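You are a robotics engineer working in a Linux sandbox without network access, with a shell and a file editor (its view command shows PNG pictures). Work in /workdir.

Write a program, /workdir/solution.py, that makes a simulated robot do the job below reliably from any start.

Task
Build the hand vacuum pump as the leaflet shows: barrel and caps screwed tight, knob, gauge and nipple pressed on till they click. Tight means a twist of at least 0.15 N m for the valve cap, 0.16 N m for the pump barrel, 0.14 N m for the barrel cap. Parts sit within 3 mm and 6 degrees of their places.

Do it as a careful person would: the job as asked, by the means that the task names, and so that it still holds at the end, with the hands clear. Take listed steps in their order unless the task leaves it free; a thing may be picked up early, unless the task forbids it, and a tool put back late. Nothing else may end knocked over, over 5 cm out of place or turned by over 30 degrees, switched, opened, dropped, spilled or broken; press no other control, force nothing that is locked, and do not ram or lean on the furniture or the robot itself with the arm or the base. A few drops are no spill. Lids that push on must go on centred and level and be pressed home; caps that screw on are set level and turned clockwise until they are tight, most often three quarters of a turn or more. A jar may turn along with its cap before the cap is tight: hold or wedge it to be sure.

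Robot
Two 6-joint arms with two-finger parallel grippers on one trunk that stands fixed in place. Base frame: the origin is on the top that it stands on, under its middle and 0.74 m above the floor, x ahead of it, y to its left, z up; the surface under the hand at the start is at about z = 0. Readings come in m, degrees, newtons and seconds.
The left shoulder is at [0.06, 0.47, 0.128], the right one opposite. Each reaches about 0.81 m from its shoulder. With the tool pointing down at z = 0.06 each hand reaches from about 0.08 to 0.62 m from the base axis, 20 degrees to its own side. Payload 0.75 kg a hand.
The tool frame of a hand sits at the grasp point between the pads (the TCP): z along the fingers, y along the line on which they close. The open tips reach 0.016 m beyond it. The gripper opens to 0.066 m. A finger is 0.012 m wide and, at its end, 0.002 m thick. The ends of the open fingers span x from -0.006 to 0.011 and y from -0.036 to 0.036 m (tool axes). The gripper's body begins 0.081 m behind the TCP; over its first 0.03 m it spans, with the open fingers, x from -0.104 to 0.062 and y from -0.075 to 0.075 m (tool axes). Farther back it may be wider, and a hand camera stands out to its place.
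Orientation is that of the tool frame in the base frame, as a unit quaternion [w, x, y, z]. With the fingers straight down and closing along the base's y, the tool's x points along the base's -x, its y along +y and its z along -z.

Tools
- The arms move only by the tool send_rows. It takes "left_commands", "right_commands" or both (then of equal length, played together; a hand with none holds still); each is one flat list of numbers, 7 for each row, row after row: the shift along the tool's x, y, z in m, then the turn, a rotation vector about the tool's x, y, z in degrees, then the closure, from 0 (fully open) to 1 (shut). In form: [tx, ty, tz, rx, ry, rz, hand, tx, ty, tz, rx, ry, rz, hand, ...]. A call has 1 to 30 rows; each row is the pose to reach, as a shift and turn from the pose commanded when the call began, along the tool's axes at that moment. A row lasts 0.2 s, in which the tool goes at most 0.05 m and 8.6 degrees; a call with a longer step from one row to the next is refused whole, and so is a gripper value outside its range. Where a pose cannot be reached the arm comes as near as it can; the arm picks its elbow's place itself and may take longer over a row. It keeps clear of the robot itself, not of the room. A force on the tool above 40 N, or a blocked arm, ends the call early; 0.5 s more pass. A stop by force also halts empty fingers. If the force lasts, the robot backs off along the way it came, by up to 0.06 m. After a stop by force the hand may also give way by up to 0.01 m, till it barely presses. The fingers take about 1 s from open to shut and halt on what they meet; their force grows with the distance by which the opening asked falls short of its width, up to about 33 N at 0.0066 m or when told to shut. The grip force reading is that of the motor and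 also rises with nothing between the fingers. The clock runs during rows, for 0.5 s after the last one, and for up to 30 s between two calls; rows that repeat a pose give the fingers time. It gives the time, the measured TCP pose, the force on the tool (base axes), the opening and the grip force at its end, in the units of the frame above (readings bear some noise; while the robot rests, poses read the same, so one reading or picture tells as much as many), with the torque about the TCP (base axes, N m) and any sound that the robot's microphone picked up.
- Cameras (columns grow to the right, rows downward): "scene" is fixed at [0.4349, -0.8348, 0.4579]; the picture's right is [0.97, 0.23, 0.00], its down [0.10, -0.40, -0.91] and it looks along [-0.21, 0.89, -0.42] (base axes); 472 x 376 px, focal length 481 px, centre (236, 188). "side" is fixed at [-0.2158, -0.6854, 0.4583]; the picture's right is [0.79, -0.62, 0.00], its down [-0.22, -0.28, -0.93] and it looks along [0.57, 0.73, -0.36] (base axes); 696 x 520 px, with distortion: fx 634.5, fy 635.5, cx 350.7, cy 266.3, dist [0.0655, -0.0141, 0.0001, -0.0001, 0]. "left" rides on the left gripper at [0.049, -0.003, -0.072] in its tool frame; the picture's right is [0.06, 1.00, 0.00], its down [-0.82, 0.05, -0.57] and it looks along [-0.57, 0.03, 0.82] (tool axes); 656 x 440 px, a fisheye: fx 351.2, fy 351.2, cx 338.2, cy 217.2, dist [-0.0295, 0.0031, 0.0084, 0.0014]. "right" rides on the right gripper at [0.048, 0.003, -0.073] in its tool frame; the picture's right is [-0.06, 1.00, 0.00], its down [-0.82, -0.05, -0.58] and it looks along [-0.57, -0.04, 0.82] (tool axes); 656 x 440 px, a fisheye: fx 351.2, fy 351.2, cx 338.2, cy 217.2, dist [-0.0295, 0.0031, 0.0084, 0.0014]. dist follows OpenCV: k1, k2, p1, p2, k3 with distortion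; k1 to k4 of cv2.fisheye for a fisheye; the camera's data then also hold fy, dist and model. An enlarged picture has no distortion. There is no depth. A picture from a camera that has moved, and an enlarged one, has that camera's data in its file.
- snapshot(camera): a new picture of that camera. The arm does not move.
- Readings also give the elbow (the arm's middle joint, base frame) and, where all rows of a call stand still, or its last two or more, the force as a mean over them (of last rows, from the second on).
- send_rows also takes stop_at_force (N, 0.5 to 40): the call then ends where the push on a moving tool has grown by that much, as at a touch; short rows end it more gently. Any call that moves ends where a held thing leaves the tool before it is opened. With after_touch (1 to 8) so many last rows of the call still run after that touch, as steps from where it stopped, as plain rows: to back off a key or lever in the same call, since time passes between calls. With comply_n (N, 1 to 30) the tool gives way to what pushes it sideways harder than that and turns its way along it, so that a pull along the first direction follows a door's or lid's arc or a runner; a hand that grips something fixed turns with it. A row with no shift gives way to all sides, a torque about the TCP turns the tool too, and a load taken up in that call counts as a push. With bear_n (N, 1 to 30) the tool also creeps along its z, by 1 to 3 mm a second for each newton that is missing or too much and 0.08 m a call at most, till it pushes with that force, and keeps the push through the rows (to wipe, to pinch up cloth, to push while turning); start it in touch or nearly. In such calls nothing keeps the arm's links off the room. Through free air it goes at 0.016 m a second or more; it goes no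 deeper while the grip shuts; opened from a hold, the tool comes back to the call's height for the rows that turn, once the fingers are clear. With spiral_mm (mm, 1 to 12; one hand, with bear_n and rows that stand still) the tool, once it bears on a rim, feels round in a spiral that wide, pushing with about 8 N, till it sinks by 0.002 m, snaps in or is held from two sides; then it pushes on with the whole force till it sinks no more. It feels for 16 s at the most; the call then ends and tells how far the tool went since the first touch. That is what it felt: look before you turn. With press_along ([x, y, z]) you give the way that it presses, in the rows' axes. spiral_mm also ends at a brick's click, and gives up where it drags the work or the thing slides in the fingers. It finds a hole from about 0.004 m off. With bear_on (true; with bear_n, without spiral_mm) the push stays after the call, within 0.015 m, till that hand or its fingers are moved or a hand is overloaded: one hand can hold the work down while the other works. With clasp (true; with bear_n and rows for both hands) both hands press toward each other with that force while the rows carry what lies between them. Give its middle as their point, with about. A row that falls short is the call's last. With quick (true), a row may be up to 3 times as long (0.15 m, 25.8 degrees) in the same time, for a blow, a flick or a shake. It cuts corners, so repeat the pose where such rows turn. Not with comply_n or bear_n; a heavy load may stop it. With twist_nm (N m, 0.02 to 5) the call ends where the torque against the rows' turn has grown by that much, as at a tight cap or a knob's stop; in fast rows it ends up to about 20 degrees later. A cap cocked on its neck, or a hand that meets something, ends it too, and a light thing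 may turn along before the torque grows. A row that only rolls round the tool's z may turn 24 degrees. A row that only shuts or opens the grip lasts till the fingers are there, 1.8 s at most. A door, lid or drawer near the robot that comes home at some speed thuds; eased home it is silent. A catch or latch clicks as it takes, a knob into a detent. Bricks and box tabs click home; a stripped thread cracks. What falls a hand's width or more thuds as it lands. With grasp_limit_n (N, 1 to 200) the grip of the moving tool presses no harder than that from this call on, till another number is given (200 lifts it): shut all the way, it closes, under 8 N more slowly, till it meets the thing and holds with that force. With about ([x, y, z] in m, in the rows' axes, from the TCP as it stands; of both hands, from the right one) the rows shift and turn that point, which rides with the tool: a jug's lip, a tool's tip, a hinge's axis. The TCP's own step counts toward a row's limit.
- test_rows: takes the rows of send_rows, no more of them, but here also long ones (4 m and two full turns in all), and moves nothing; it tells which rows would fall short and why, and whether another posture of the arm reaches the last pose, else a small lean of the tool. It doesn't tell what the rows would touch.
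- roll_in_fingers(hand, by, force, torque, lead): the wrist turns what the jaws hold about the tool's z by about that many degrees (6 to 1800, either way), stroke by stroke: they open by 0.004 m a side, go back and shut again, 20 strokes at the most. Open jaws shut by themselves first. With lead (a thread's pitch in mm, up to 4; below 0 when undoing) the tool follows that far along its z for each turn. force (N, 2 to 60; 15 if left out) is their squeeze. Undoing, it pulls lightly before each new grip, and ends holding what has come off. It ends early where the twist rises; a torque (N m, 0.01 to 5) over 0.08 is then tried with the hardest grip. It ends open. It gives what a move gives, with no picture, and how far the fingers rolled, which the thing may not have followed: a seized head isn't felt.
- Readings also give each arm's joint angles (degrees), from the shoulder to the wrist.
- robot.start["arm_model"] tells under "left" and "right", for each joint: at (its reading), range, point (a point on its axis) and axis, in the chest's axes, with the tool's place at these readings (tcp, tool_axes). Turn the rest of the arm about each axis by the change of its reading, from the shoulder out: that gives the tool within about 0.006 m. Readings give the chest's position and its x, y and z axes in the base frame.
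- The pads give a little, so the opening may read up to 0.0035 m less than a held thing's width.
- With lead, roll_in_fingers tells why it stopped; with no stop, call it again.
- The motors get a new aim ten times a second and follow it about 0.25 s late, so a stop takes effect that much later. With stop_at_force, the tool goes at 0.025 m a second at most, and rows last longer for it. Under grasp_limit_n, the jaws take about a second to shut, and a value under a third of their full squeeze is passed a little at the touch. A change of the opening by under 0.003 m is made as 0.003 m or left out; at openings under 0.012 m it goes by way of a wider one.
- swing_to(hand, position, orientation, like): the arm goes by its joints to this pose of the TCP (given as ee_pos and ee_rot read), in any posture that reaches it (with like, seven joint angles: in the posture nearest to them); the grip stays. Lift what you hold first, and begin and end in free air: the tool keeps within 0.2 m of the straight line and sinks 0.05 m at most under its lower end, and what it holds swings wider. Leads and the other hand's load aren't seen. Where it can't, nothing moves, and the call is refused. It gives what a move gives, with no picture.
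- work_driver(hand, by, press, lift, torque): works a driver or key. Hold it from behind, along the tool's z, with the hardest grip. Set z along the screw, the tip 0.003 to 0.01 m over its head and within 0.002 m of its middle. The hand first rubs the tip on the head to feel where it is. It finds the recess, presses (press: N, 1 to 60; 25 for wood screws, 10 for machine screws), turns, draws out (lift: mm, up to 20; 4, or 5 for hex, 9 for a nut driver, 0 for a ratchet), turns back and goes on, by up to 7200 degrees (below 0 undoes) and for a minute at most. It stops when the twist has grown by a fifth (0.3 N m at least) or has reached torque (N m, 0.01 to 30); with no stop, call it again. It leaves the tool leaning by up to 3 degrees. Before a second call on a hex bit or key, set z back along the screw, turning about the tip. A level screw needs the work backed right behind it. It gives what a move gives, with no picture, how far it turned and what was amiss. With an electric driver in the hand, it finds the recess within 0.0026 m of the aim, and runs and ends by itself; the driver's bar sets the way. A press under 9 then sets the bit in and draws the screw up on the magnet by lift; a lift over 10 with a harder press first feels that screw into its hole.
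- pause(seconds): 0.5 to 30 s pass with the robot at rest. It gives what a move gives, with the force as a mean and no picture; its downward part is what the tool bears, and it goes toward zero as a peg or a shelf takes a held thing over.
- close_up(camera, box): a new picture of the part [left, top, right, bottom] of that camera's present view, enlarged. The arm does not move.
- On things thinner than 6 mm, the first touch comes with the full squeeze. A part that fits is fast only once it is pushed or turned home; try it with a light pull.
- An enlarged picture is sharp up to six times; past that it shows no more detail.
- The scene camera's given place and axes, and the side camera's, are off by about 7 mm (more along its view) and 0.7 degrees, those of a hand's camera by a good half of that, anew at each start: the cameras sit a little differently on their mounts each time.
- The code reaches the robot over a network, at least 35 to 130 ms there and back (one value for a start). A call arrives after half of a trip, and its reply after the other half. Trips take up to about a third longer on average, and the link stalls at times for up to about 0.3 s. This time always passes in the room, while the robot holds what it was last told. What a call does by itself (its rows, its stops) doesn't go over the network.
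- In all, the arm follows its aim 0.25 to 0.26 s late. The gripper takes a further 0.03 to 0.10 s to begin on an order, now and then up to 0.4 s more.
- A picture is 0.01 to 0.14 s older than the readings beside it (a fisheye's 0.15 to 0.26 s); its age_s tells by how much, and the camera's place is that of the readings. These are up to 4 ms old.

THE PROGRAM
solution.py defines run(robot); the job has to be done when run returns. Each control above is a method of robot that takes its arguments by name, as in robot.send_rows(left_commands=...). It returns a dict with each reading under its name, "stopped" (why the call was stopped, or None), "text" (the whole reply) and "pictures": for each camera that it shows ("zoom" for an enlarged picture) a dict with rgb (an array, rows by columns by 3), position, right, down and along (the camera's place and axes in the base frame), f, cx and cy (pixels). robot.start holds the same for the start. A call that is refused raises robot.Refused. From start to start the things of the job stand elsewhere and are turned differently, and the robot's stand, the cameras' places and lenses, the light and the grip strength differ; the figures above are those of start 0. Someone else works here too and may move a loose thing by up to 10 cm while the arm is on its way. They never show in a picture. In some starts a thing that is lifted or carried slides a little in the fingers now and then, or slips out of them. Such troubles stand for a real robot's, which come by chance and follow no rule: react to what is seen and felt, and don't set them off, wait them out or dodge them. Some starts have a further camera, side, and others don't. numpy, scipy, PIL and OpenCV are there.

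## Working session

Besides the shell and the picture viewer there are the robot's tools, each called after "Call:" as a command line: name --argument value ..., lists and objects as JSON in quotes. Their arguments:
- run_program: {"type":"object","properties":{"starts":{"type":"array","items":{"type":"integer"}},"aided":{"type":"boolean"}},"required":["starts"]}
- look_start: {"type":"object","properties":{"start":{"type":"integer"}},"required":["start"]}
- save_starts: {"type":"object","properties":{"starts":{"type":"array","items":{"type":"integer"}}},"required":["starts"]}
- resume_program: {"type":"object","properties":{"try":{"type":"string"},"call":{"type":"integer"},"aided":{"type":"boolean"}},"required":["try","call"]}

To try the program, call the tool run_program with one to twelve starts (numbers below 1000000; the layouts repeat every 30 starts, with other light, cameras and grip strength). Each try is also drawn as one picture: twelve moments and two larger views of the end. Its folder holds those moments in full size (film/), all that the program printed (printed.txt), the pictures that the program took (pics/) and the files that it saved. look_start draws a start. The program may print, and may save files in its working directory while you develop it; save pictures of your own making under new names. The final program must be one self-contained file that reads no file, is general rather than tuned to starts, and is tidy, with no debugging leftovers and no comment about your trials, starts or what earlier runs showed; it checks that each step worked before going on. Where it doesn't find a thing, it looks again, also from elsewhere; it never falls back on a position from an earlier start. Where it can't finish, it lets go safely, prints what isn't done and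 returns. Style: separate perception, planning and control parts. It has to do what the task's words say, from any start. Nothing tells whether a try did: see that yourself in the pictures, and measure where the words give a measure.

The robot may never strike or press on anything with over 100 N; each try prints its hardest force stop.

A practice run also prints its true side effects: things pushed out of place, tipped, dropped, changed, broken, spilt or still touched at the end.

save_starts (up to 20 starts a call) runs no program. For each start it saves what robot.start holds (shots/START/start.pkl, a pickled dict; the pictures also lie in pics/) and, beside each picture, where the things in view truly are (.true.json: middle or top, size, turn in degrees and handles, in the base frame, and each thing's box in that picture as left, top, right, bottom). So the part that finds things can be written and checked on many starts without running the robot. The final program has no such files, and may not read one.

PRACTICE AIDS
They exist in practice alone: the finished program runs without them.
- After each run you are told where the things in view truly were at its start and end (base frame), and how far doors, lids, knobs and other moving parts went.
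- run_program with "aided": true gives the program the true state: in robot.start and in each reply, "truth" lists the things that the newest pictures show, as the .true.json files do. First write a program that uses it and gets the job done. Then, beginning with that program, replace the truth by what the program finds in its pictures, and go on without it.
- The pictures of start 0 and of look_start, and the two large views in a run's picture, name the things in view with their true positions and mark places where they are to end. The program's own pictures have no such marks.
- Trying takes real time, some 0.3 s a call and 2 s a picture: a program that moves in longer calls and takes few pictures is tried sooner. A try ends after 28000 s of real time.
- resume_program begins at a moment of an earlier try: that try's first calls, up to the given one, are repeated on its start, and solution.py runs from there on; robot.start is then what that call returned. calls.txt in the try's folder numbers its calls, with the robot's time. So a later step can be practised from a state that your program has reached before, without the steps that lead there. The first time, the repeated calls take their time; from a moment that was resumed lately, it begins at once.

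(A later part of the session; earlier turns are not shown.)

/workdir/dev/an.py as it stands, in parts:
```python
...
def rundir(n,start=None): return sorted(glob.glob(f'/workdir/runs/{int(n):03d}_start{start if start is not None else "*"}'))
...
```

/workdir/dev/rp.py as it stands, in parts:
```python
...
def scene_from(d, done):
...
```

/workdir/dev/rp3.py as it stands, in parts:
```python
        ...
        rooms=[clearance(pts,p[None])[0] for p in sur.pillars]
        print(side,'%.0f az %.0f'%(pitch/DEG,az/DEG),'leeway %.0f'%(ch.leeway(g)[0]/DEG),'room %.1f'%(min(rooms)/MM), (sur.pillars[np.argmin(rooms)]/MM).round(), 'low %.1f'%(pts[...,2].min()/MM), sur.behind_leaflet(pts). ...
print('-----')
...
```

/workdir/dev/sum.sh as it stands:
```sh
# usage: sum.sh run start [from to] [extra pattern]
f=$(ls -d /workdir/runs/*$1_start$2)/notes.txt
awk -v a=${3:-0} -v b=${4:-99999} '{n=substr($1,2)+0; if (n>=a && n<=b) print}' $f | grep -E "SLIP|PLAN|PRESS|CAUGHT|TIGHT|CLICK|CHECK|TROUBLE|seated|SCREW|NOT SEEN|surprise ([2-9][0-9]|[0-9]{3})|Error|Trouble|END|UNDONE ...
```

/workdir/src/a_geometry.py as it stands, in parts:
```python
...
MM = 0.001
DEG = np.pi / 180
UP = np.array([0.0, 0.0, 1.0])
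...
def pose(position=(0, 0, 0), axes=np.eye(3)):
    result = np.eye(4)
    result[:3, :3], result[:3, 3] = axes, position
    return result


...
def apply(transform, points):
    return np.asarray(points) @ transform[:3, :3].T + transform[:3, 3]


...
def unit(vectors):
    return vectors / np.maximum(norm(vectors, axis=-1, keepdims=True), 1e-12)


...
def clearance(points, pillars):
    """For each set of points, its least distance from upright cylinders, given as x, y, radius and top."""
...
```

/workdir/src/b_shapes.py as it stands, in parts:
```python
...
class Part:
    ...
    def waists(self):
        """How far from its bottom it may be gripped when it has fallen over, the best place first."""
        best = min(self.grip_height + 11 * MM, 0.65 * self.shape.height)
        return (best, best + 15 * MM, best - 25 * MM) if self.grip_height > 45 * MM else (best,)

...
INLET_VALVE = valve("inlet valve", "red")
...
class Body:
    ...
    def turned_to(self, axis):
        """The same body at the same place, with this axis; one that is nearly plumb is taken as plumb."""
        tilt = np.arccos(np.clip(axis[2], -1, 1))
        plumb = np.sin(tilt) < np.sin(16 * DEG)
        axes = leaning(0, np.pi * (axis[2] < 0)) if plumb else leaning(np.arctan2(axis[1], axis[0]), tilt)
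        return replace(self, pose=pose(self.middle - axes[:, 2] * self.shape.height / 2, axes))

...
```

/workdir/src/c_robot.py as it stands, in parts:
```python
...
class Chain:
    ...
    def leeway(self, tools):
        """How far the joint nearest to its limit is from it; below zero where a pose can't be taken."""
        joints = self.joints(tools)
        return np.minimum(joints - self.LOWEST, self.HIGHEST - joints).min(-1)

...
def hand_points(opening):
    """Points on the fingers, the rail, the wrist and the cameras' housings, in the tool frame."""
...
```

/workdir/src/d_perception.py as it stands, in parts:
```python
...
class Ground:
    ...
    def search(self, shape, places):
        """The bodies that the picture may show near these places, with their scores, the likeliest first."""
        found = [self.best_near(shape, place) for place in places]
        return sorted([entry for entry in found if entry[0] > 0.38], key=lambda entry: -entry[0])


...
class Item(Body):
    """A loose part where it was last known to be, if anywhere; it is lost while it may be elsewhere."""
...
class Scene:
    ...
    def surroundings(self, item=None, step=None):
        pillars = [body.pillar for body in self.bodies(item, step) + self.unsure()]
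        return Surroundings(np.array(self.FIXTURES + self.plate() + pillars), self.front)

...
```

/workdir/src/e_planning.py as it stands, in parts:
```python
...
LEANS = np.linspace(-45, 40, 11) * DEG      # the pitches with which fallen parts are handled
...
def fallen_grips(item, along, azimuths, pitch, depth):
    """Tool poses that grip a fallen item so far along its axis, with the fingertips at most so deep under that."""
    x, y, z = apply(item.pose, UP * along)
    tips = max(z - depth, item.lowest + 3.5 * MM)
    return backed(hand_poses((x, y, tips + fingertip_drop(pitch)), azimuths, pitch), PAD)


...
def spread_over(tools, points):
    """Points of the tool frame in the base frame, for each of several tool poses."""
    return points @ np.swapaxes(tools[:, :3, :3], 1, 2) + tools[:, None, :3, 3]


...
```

View /workdir/runs/040_start172/film.png

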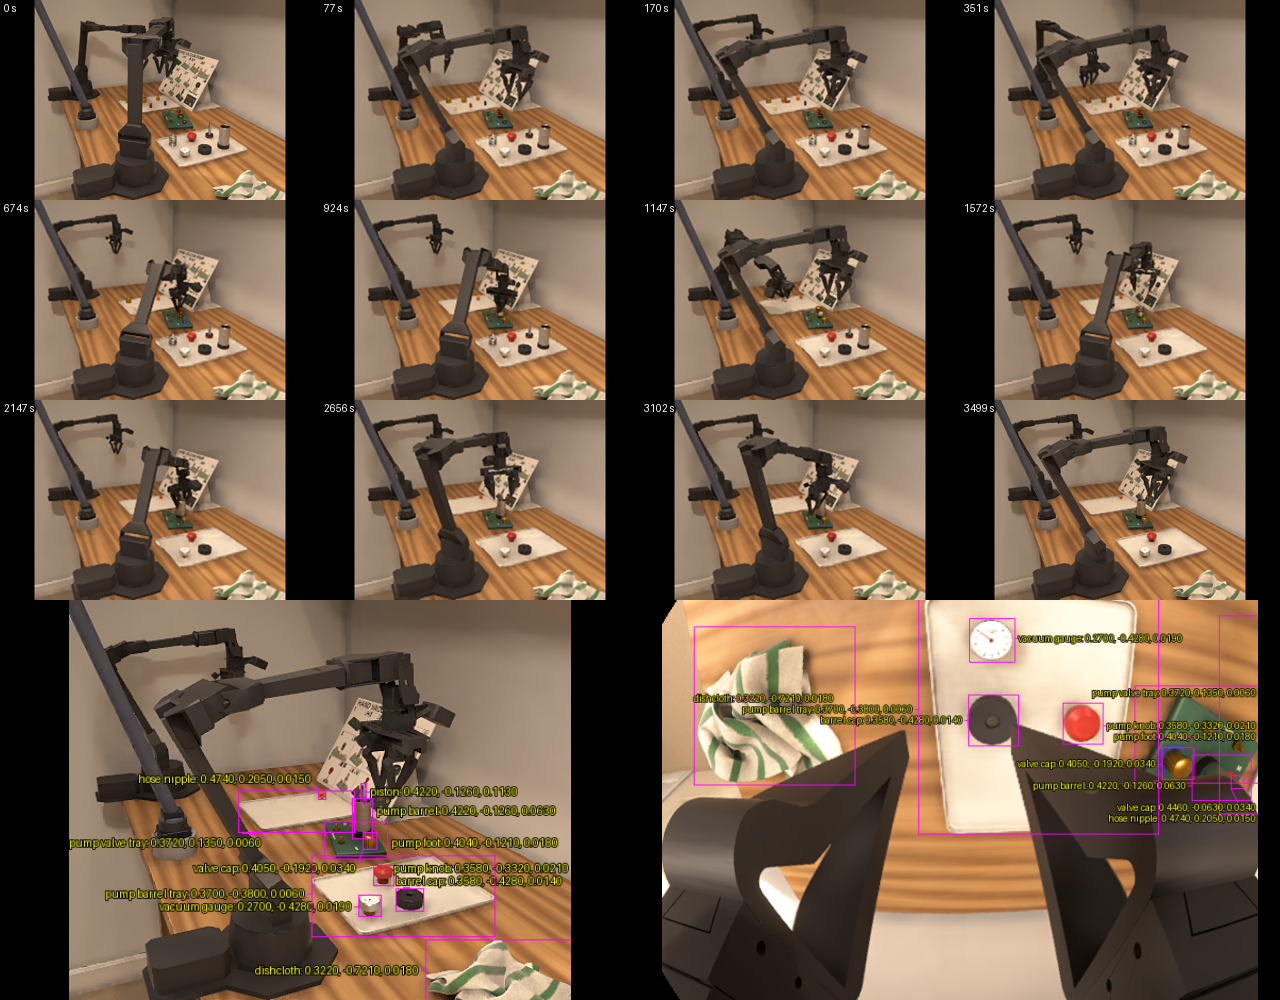

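```bash
cd /workdir; W=200 sh dev/sum.sh 40 165 0 9999 'TROUBLE|PLAN|SLIP|confirm barrel cap|stray barrel cap|force' | sed -n '/barrel cap/,$p' | head -60; cd dev; cat > rp5.py <<'EOF'
from rp import *
sc=scene_from(rundir(40,170)[0],0); sc.front=0.426
part=INLET_VALVE
it=Item(part.shape,pose(np.array([287,7,26])*MM-UP*part.shape.height/2),part).turned_to(unit(np.array([-.97,-.23,0]))); sc.items.append(it)
print('local', apply(inv(sc.calibration.foot), [it.pose[:3,3], apply(it.pose,UP*part.shape.height)])/MM)
sur=sc.surroundings(it); ch=sc.calibration.chains['left']
for hold,along,azs in [(replace(part,play=7*MM),part.waists[0],it.azimuth+np.array([0,np.pi])),(replace(part.ends,play=7*MM),part.shape.height/2,it.azimuth+np.array([1,-1])*np.pi/2)]:
  for pitch in LEANS[1::2]:
    for az in azs:
      for depth in (9*MM,1.5*MM):
        g=fallen_grips(it,along,az,pitch,depth); pts=spread_over(g,hand_points(hold.opening))
        rooms=[clearance(pts,p[None])[0] for p in sur.pillars]; p=sur.pillars[np.argmin(rooms)]
        print('open %.0f pitch %.0f az %.0f depth %.1f'%(hold.opening/MM,pitch/DEG,az/DEG,depth/MM),'leeway %.0f'%(ch.leeway(g)[0]/DEG),'room %.1f'%(min(rooms)/MM), (p/MM).round())
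EOF
python3 rp5.py
```

```text
[548] stray barrel cap match 0.51 282 [339.65 -395.08 23.48] [0.97 0.24 -0.01] TRUE barrel cap [-6.00 -1.00 9.00] z 4 tilt 0
[570] stray barrel cap match 0.55 281 [120.47 -493.62 33.14] [-0.88 0.48 -0.07] TRUE vacuum gauge [-144.00 -108.00 14.00] z 4 tilt 0
[586] stray barrel cap match 0.60 281 [96.91 -381.56 31.80] [0.01 -0.99 -0.14] TRUE vacuum gauge [-167.00 4.00 13.00] z 4 tilt 0
[590] stray barrel cap match 0.60 282 [116.54 -432.99 30.71] [-0.64 -0.65 0.40] TRUE vacuum gauge [-147.00 -47.00 12.00] z 4 tilt 0
[597] stray barrel cap match 0.50 213 [350.80 -395.50 18.80] [0.17 -0.85 0.50] TRUE barrel cap [5.00 -1.00 5.00] z 4 tilt 0
[601] stray barrel cap match 0.68 281 [167.09 -471.83 33.66] [-0.94 -0.01 0.34] TRUE vacuum gauge [-97.00 -86.00 15.00] z 4 tilt 0
[601] stray barrel cap match 0.55 210 [166.17 -473.27 30.97] [0.94 0.01 -0.34] TRUE vacuum gauge [-98.00 -87.00 12.00] z 4 tilt 0
[605] PLAN pump barrel right cost 3.1 pitch -11 take -174 release [282.76 -332.14 27.83] tilt 91
[622] TROUBLE the fingers met something
[624] FOOT NOT SEEN
[624] CHECK piston spring match 0.00 [0.00 0.00 0.00] tilt 0.0 TRUE piston spring [3.00 0.00 -0.00] z 34 tilt 0
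[630] CHECK piston spring match 0.96 [-0.06 -0.58 0.66] tilt 0.5 TRUE piston spring [3.00 0.00 0.00] z 34 tilt 0
[630] PLAN pump barrel right cost 5.0 pitch 15 take 6 release [282.74 -332.09 29.87] tilt 93
[646] send_rows >> stopped in row 3 (right hand): the force on the tool passed its limit at 43 N (the readings are from after the stop); the commanded pose is now the measured one
[646] glide right [3.90 1.55 9.63] [0.52 -1.53 0.15] z 39.8 F [-2.70 -1.50 1.60] stopped in row 3 (right hand): the force on the tool passed its limit at 43 N (the readings are from after the stop); t
[647] TROUBLE the fingers met something
[649] FOOT NOT SEEN
[649] CHECK piston spring match 0.00 [0.00 0.00 0.00] tilt 0.0 TRUE piston spring [3.00 0.00 -0.00] z 34 tilt 0
[654] CHECK piston spring match 0.98 [0.36 1.06 -0.34] tilt 0.6 TRUE piston spring [3.00 1.00 -1.00] z 34 tilt 0
[654] PLAN pump barrel right cost 7.7 pitch 6 take 7 release [282.74 -332.09 29.97] tilt 93
[670] send_rows >> stopped in row 3 (right hand): the force on the tool passed its limit at 41 N (the readings are from after the stop); the commanded pose is now the measured one
[670] glide right [2.92 1.29 8.76] [0.40 -1.16 0.18] z 38.3 F [-3.90 -1.60 2.70] stopped in row 3 (right hand): the force on the tool passed its limit at 41 N (the readings are from after the stop); t
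[671] TROUBLE the fingers met something
[673] FOOT NOT SEEN
[673] CHECK piston spring match 0.00 [0.00 0.00 0.00] tilt 0.0 TRUE piston spring [3.00 0.00 -0.00] z 34 tilt 0
[678] CHECK piston spring match 0.98 [0.39 0.66 0.74] tilt 0.5 TRUE piston spring [3.00 1.00 0.00] z 34 tilt 0
[678] PLAN pump barrel right cost 9.8 pitch -2 take 6 release [282.76 -332.14 27.90] tilt 92
[693] send_rows >> stopped in row 2 (right hand): the force on the tool passed its limit at 45 N (the readings are from after the stop); the commanded pose is now the measured one
[693] glide right [-0.56 -0.62 8.25] [-0.19 0.14 -0.06] z 38.7 F [-5.30 -2.50 -0.30] stopped in row 2 (right hand): the force on the tool passed its limit at 45 N (the readings are from after the stop
[694] TROUBLE the fingers met something
[696] FOOT NOT SEEN
[696] CHECK piston spring match 0.00 [0.00 0.00 0.00] tilt 0.0 TRUE piston spring [3.00 0.00 -0.00] z 34 tilt 0
[701] CHECK piston spring match 0.99 [0.24 0.44 0.82] tilt 0.4 TRUE piston spring [3.00 1.00 0.00] z 34 tilt 0
[701] PLAN pump barrel right cost 11.7 pitch 23 take 7 release [310.25 171.66 28.81] tilt 92
[743] PLAN pump barrel left cost 0.4 pitch 40 take 35 release [354.77 144.70 6.94] tilt 7
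[784] PLAN pump barrel left cost 1.7 pitch -35 take -118 give 140
[818] seated pump barrel 22.3 rest 24.0 attempt 0
[824] CHECK pump barrel match 0.84 [0.68 -0.65 -1.68] tilt 0.6 TRUE pump barrel [4.00 2.00 -2.00] z 24 tilt 0
[824] SCREW right cost 0.6 [0.00 198.37 -101.63 48.37]
[857] TIGHT pump barrel turned 1086 twist 0.46 running 0.14
[861] CHECK pump barrel match 0.89 [1.28 1.16 -1.66] tilt 0.5 TRUE pump barrel [4.00 2.00 -2.00] z 18 tilt 0
[861] PLAN piston right cost 0.0 pitch 0 take 26 give 78
[884] foot right support 0.63 n 600 miss [-0.06 0.11 -0.65] [0.63 -0.87 0.16] surprise 28 28
[897] seated piston 76.2 rest 76.0 attempt 0
[903] CHECK piston match 0.78 [0.38 0.70 -0.15] tilt 0.3 TRUE piston [5.00 2.00 -0.00] z 76 tilt 1
[903] PLAN barrel cap right cost 5.0 pitch -28 take 0 release [259.40 -292.27 30.55] tilt 91
[908] confirm barrel cap match 0.48 [-17.91 -1.50 1.32] [158.51 -473.25 31.65] tilt 71.4 TRUE vacuum gauge [-116.00 -87.00 16.00] z 4 tilt 0
[908] TROUBLE the barrel cap wasn't where it had been
[908] PLAN barrel cap right cost 6.7 pitch -36 take 1 release [278.23 -292.27 30.40] tilt 90
[913] confirm barrel cap match 0.35 [-20.88 0.86 -0.83] [137.64 -472.39 30.82] tilt 71.4 TRUE vacuum gauge [-137.00 -86.00 15.00] z 4 tilt 0
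[913] TROUBLE the barrel cap wasn't where it had been
[918] stray barrel cap match 0.92 211 [372.11 -390.29 10.91] [0.00 0.00 1.00] TRUE barrel cap [8.00 2.00 -3.00] z 4 tilt 0
[918] stray barrel cap match 0.56 281 [372.00 -390.34 10.49] [-0.00 -0.00 -1.00] TRUE barrel cap [8.00 2.00 -4.00] z 4 tilt 0
[920] stray barrel cap match 0.62 211 [362.74 -393.83 20.05] [-0.93 -0.36 0.00] TRUE barrel cap [-1.00 -2.00 6.00] z 4 tilt 0
[922] stray barrel cap match 0.62 209 [362.85 -393.78 19.93] [-0.93 -0.37 0.00] TRUE barrel cap [-1.00 -2.00 6.00] z 4 tilt 0
[924] stray barrel cap match 0.61 211 [362.68 -393.78 20.02] [-0.93 -0.36 0.00] TRUE barrel cap [-1.00 -2.00 6.00] z 4 tilt 0
[926] stray barrel cap match 0.52 283 [124.79 -540.08 27.20] [-0.71 0.69 -0.15] TRUE vacuum gauge [-140.00 -154.00 8.00] z 4 tilt 0
[926] stray barrel cap match 0.53 210 [126.21 -537.25 34.59] [0.71 -0.69 0.16] TRUE vacuum gauge [-139.00 -151.00 16.00] z 4 tilt 0
[926] PLAN barrel cap right cost 0.0 pitch 0 take 14 give 78
[931] confirm barrel cap match 0.93 [-1.28 0.02 0.86] [370.83 -390.27 1.87] tilt 0.2 TRUE barrel cap [7.00 2.00 -2.00] z 4 tilt 0
local [[ -2.37 -14.72  26.00]
 [ 17.67   2.31  26.00]]
open 22 pitch -36 az -167 depth 9.0 leeway 29 room 0.0 [282.00 -19.00  16.00  34.00]
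open 22 pitch -36 az -167 depth 1.5 leeway 29 room 0.0 [282.00 -19.00  16.00  34.00]
open 22 pitch -36 az 13 depth 9.0 leeway 18 room 0.0 [282.00 -19.00  16.00  34.00]
open 22 pitch -36 az 13 depth 1.5 leeway 18 room 0.0 [282.00 -19.00  16.00  34.00]
open 22 pitch -20 az -167 depth 9.0 leeway 31 room 0.0 [282.00 -19.00  16.00  34.00]
open 22 pitch -20 az -167 depth 1.5 leeway 31 room 0.0 [282.00 -19.00  16.00  34.00]
open 22 pitch -20 az 13 depth 9.0 leeway 25 room 0.0 [282.00 -19.00  16.00  34.00]
open 22 pitch -20 az 13 depth 1.5 leeway 25 room 0.0 [282.00 -19.00  16.00  34.00]
open 22 pitch -2 az -167 depth 9.0 leeway 30 room 0.0 [282.00 -19.00  16.00  34.00]
open 22 pitch -2 az -167 depth 1.5 leeway 30 room 0.0 [282.00 -19.00  16.00  34.00]
open 22 pitch -2 az 13 depth 9.0 leeway 29 room 0.0 [282.00 -19.00  16.00  34.00]
open 22 pitch -2 az 13 depth 1.5 leeway 29 room 0.0 [282.00 -19.00  16.00  34.00]
open 22 pitch 15 az -167 depth 9.0 leeway 26 room 0.0 [282.00 -19.00  16.00  34.00]
open 22 pitch 15 az -167 depth 1.5 leeway 26 room 0.0 [282.00 -19.00  16.00  34.00]
open 22 pitch 15 az 13 depth 9.0 leeway 31 room 0.0 [282.00 -19.00  16.00  34.00]
open 22 pitch 15 az 13 depth 1.5 leeway 31 room 0.0 [282.00 -19.00  16.00  34.00]
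open 22 pitch 32 az -167 depth 9.0 leeway 20 room 0.0 [282.00 -19.00  16.00  34.00]
open 22 pitch 32 az -167 depth 1.5 leeway 20 room 0.0 [282.00 -19.00  16.00  34.00]
open 22 pitch 32 az 13 depth 9.0 leeway 30 room 0.0 [282.00 -19.00  16.00  34.00]
open 22 pitch 32 az 13 depth 1.5 leeway 30 room 0.0 [282.00 -19.00  16.00  34.00]
open 33 pitch -36 az -77 depth 9.0 leeway -24 room 1.1 [282.00 -19.00  16.00  34.00]
open 33 pitch -36 az -77 depth 1.5 leeway -24 room 1.1 [282.00 -19.00  16.00  34.00]
open 33 pitch -36 az -257 depth 9.0 leeway -3 room 0.0 [282.00 -19.00  16.00  34.00]
open 33 pitch -36 az -257 depth 1.5 leeway -3 room 1.6 [282.00 -19.00  16.00  34.00]
open 33 pitch -20 az -77 depth 9.0 leeway 1 room 0.4 [282.00 -19.00  16.00  34.00]
open 33 pitch -20 az -77 depth 1.5 leeway 0 room 0.4 [282.00 -19.00  16.00  34.00]
open 33 pitch -20 az -257 depth 9.0 leeway 7 room 0.0 [282.00 -19.00  16.00  34.00]
open 33 pitch -20 az -257 depth 1.5 leeway 7 room 0.0 [282.00 -19.00  16.00  34.00]
open 33 pitch -2 az -77 depth 9.0 leeway 27 room 0.4 [282.00 -19.00  16.00  34.00]
open 33 pitch -2 az -77 depth 1.5 leeway 28 room 0.6 [282.00 -19.00  16.00  34.00]
open 33 pitch -2 az -257 depth 9.0 leeway 1 room 0.0 [282.00 -19.00  16.00  34.00]
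open 33 pitch -2 az -257 depth 1.5 leeway 1 room 0.0 [282.00 -19.00  16.00  34.00]
open 33 pitch 15 az -77 depth 9.0 leeway 28 room 1.1 [282.00 -19.00  16.00  34.00]
open 33 pitch 15 az -77 depth 1.5 leeway 29 room 1.1 [282.00 -19.00  16.00  34.00]
open 33 pitch 15 az -257 depth 9.0 leeway -0 room 0.0 [282.00 -19.00  16.00  34.00]
open 33 pitch 15 az -257 depth 1.5 leeway -0 room 0.0 [282.00 -19.00  16.00  34.00]
open 33 pitch 32 az -77 depth 9.0 leeway 3 room 0.0 [282.00 -19.00  16.00  34.00]
open 33 pitch 32 az -77 depth 1.5 leeway 4 room 0.0 [282.00 -19.00  16.00  34.00]
open 33 pitch 32 az -257 depth 9.0 leeway -24 room 0.0 [282.00 -19.00  16.00  34.00]
open 33 pitch 32 az -257 depth 1.5 leeway -24 room 0.0 [282.00 -19.00  16.00  34.00]
```

```bash
cd /workdir; W=200 sh dev/sum.sh 40 165 500 606 'TROUBLE|PLAN|SLIP|unmoved|stray|illusion' | head -40; cat runs/037_start*/notes.txt runs/040_start17[1356]/notes.txt | grep -a " glide " | python3 -c "
import sys,re,numpy as np
d=[]
for l in sys.stdin:
    m=re.search(r'glide \w+ \[(.*?)\]',l); d.append([float(x) for x in m.group(1).split()])
d=np.array(d); n=np.linalg.norm(d,axis=1); print(len(n),np.percentile(n,[50,90,99,99.9]),[(t,(n>t).sum()) for t in (4,5,6,7,8,10)])
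"
```

```text
[517] SLIP pump barrel 5 [0.4256, -0.3138, 0.2049]
[517] TROUBLE the pump barrel slipped out of the fingers
[522] CHECK piston spring match 0.75 [1.00 -1.65 1.46] tilt 0.3 TRUE piston spring [4.00 -1.00 1.00] z 34 tilt 0
[527] unmoved? piston match 0.14 [0.61 0.93 -0.21] TRUE piston [2.00 13.00 -1.00] z 4 tilt 0
[528] unmoved? barrel cap match 0.23 [-1.78 -3.92 -2.09] TRUE barrel cap [12.00 7.00 -2.00] z 4 tilt 0
[529] unmoved? pump knob match 0.92 [-3.87 13.48 -1.98] TRUE pump knob [6.00 2.00 -2.00] z 4 tilt 0
[531] stray pump barrel match 0.54 407 [366.79 -344.45 23.33] [0.99 0.12 0.04] TRUE pump barrel [9.00 2.00 -4.00] z -7 tilt 92
[531] stray pump barrel match 0.78 418 [367.44 -343.98 18.56] [-0.99 -0.10 -0.04] TRUE pump barrel [9.00 2.00 -8.00] z -7 tilt 92
[537] unmoved? barrel cap match 0.09 [-1.69 0.24 -0.43] TRUE barrel cap [12.00 11.00 -1.00] z 4 tilt 0
[539] stray piston match 0.92 303 [445.24 -284.48 39.08] [0.00 -0.00 1.00] TRUE piston [6.00 3.00 -2.00] z 4 tilt 0
[543] stray piston match 0.51 256 [468.67 -273.91 9.81] [0.90 0.40 -0.18] TRUE piston [30.00 13.00 -31.00] z 4 tilt 0
[548] stray barrel cap match 0.51 282 [339.65 -395.08 23.48] [0.97 0.24 -0.01] TRUE barrel cap [-6.00 -1.00 9.00] z 4 tilt 0
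[570] stray barrel cap match 0.55 281 [120.47 -493.62 33.14] [-0.88 0.48 -0.07] TRUE vacuum gauge [-144.00 -108.00 14.00] z 4 tilt 0
[586] stray barrel cap match 0.60 281 [96.91 -381.56 31.80] [0.01 -0.99 -0.14] TRUE vacuum gauge [-167.00 4.00 13.00] z 4 tilt 0
[590] stray barrel cap match 0.60 282 [116.54 -432.99 30.71] [-0.64 -0.65 0.40] TRUE vacuum gauge [-147.00 -47.00 12.00] z 4 tilt 0
[597] stray barrel cap match 0.50 213 [350.80 -395.50 18.80] [0.17 -0.85 0.50] TRUE barrel cap [5.00 -1.00 5.00] z 4 tilt 0
[601] stray barrel cap match 0.68 281 [167.09 -471.83 33.66] [-0.94 -0.01 0.34] TRUE vacuum gauge [-97.00 -86.00 15.00] z 4 tilt 0
[601] stray barrel cap match 0.55 210 [166.17 -473.27 30.97] [0.94 0.01 -0.34] TRUE vacuum gauge [-98.00 -87.00 12.00] z 4 tilt 0
[605] PLAN pump barrel right cost 3.1 pitch -11 take -174 release [282.76 -332.14 27.83] tilt 91
3393 [ 1.41318789  4.08352053  8.21898984 10.70122141] [(4, np.int64(355)), (5, np.int64(202)), (6, np.int64(110)), (7, np.int64(63)), (8, np.int64(38)), (10, np.int64(7))]
```

```bash
cd /workdir; wc -l src/*.py; cat src/a_geometry.py | head -80
```

```text
   124 src/a_geometry.py
   359 src/b_shapes.py
   121 src/c_robot.py
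   516 src/d_perception.py
   327 src/e_planning.py
   281 src/f_control.py
   465 src/g_job.py
  2193 total
"""Builds the hand vacuum pump of the leaflet with two arms and their hand cameras.

Perception fits the outlines of the known parts to the pictures and calibrates both arms on the
pump's foot.  Planning chooses arms, grasps and collision-free routes.  Control moves the soft,
rubbing joints precisely.  The job at the end of the file ties these together, step by step.
Lengths are in metres and angles in radians unless a name or comment says otherwise.
"""
import collections
import functools
import itertools
from dataclasses import dataclass, replace

import cv2
import numpy as np
from numpy.linalg import inv, norm
from scipy.spatial.transform import Rotation

MM = 0.001
DEG = np.pi / 180
UP = np.array([0.0, 0.0, 1.0])
SIDES = ("left", "right")


class Trouble(Exception):
    """Something could not be done in the way it was tried."""


class Surprise(Trouble):
    """Something has moved or slipped."""


# ======================================================================================
# Geometry
# ======================================================================================

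def rotation(vector):
    return Rotation.from_rotvec(vector).as_matrix()


def rotation_vector(matrix):
    return Rotation.from_matrix(matrix).as_rotvec()


def pose(position=(0, 0, 0), axes=np.eye(3)):
    result = np.eye(4)
    result[:3, :3], result[:3, 3] = axes, position
    return result


def motion(six):
    """The pose of a shift and a rotation vector."""
    return pose(six[:3], rotation(six[3:]))


def motion_vector(transform):
    return np.r_[transform[:3, 3], rotation_vector(transform[:3, :3])]


def raised(transform, height):
    return pose(UP * height) @ transform


def distance(first, second):
    return norm((first - second)[:3, 3])


def between(first, last, share):
    return first @ motion(motion_vector(inv(first) @ last) * share)


def apply(transform, points):
    return np.asarray(points) @ transform[:3, :3].T + transform[:3, 3]


def adjoint(transform):
    """Carries small motions from the transform's own frame into its parent frame."""
    axes, position = transform[:3, :3], transform[:3, 3]
    return np.block([[axes, np.cross(position, axes.T).T], [np.zeros((3, 3)), axes]])
```

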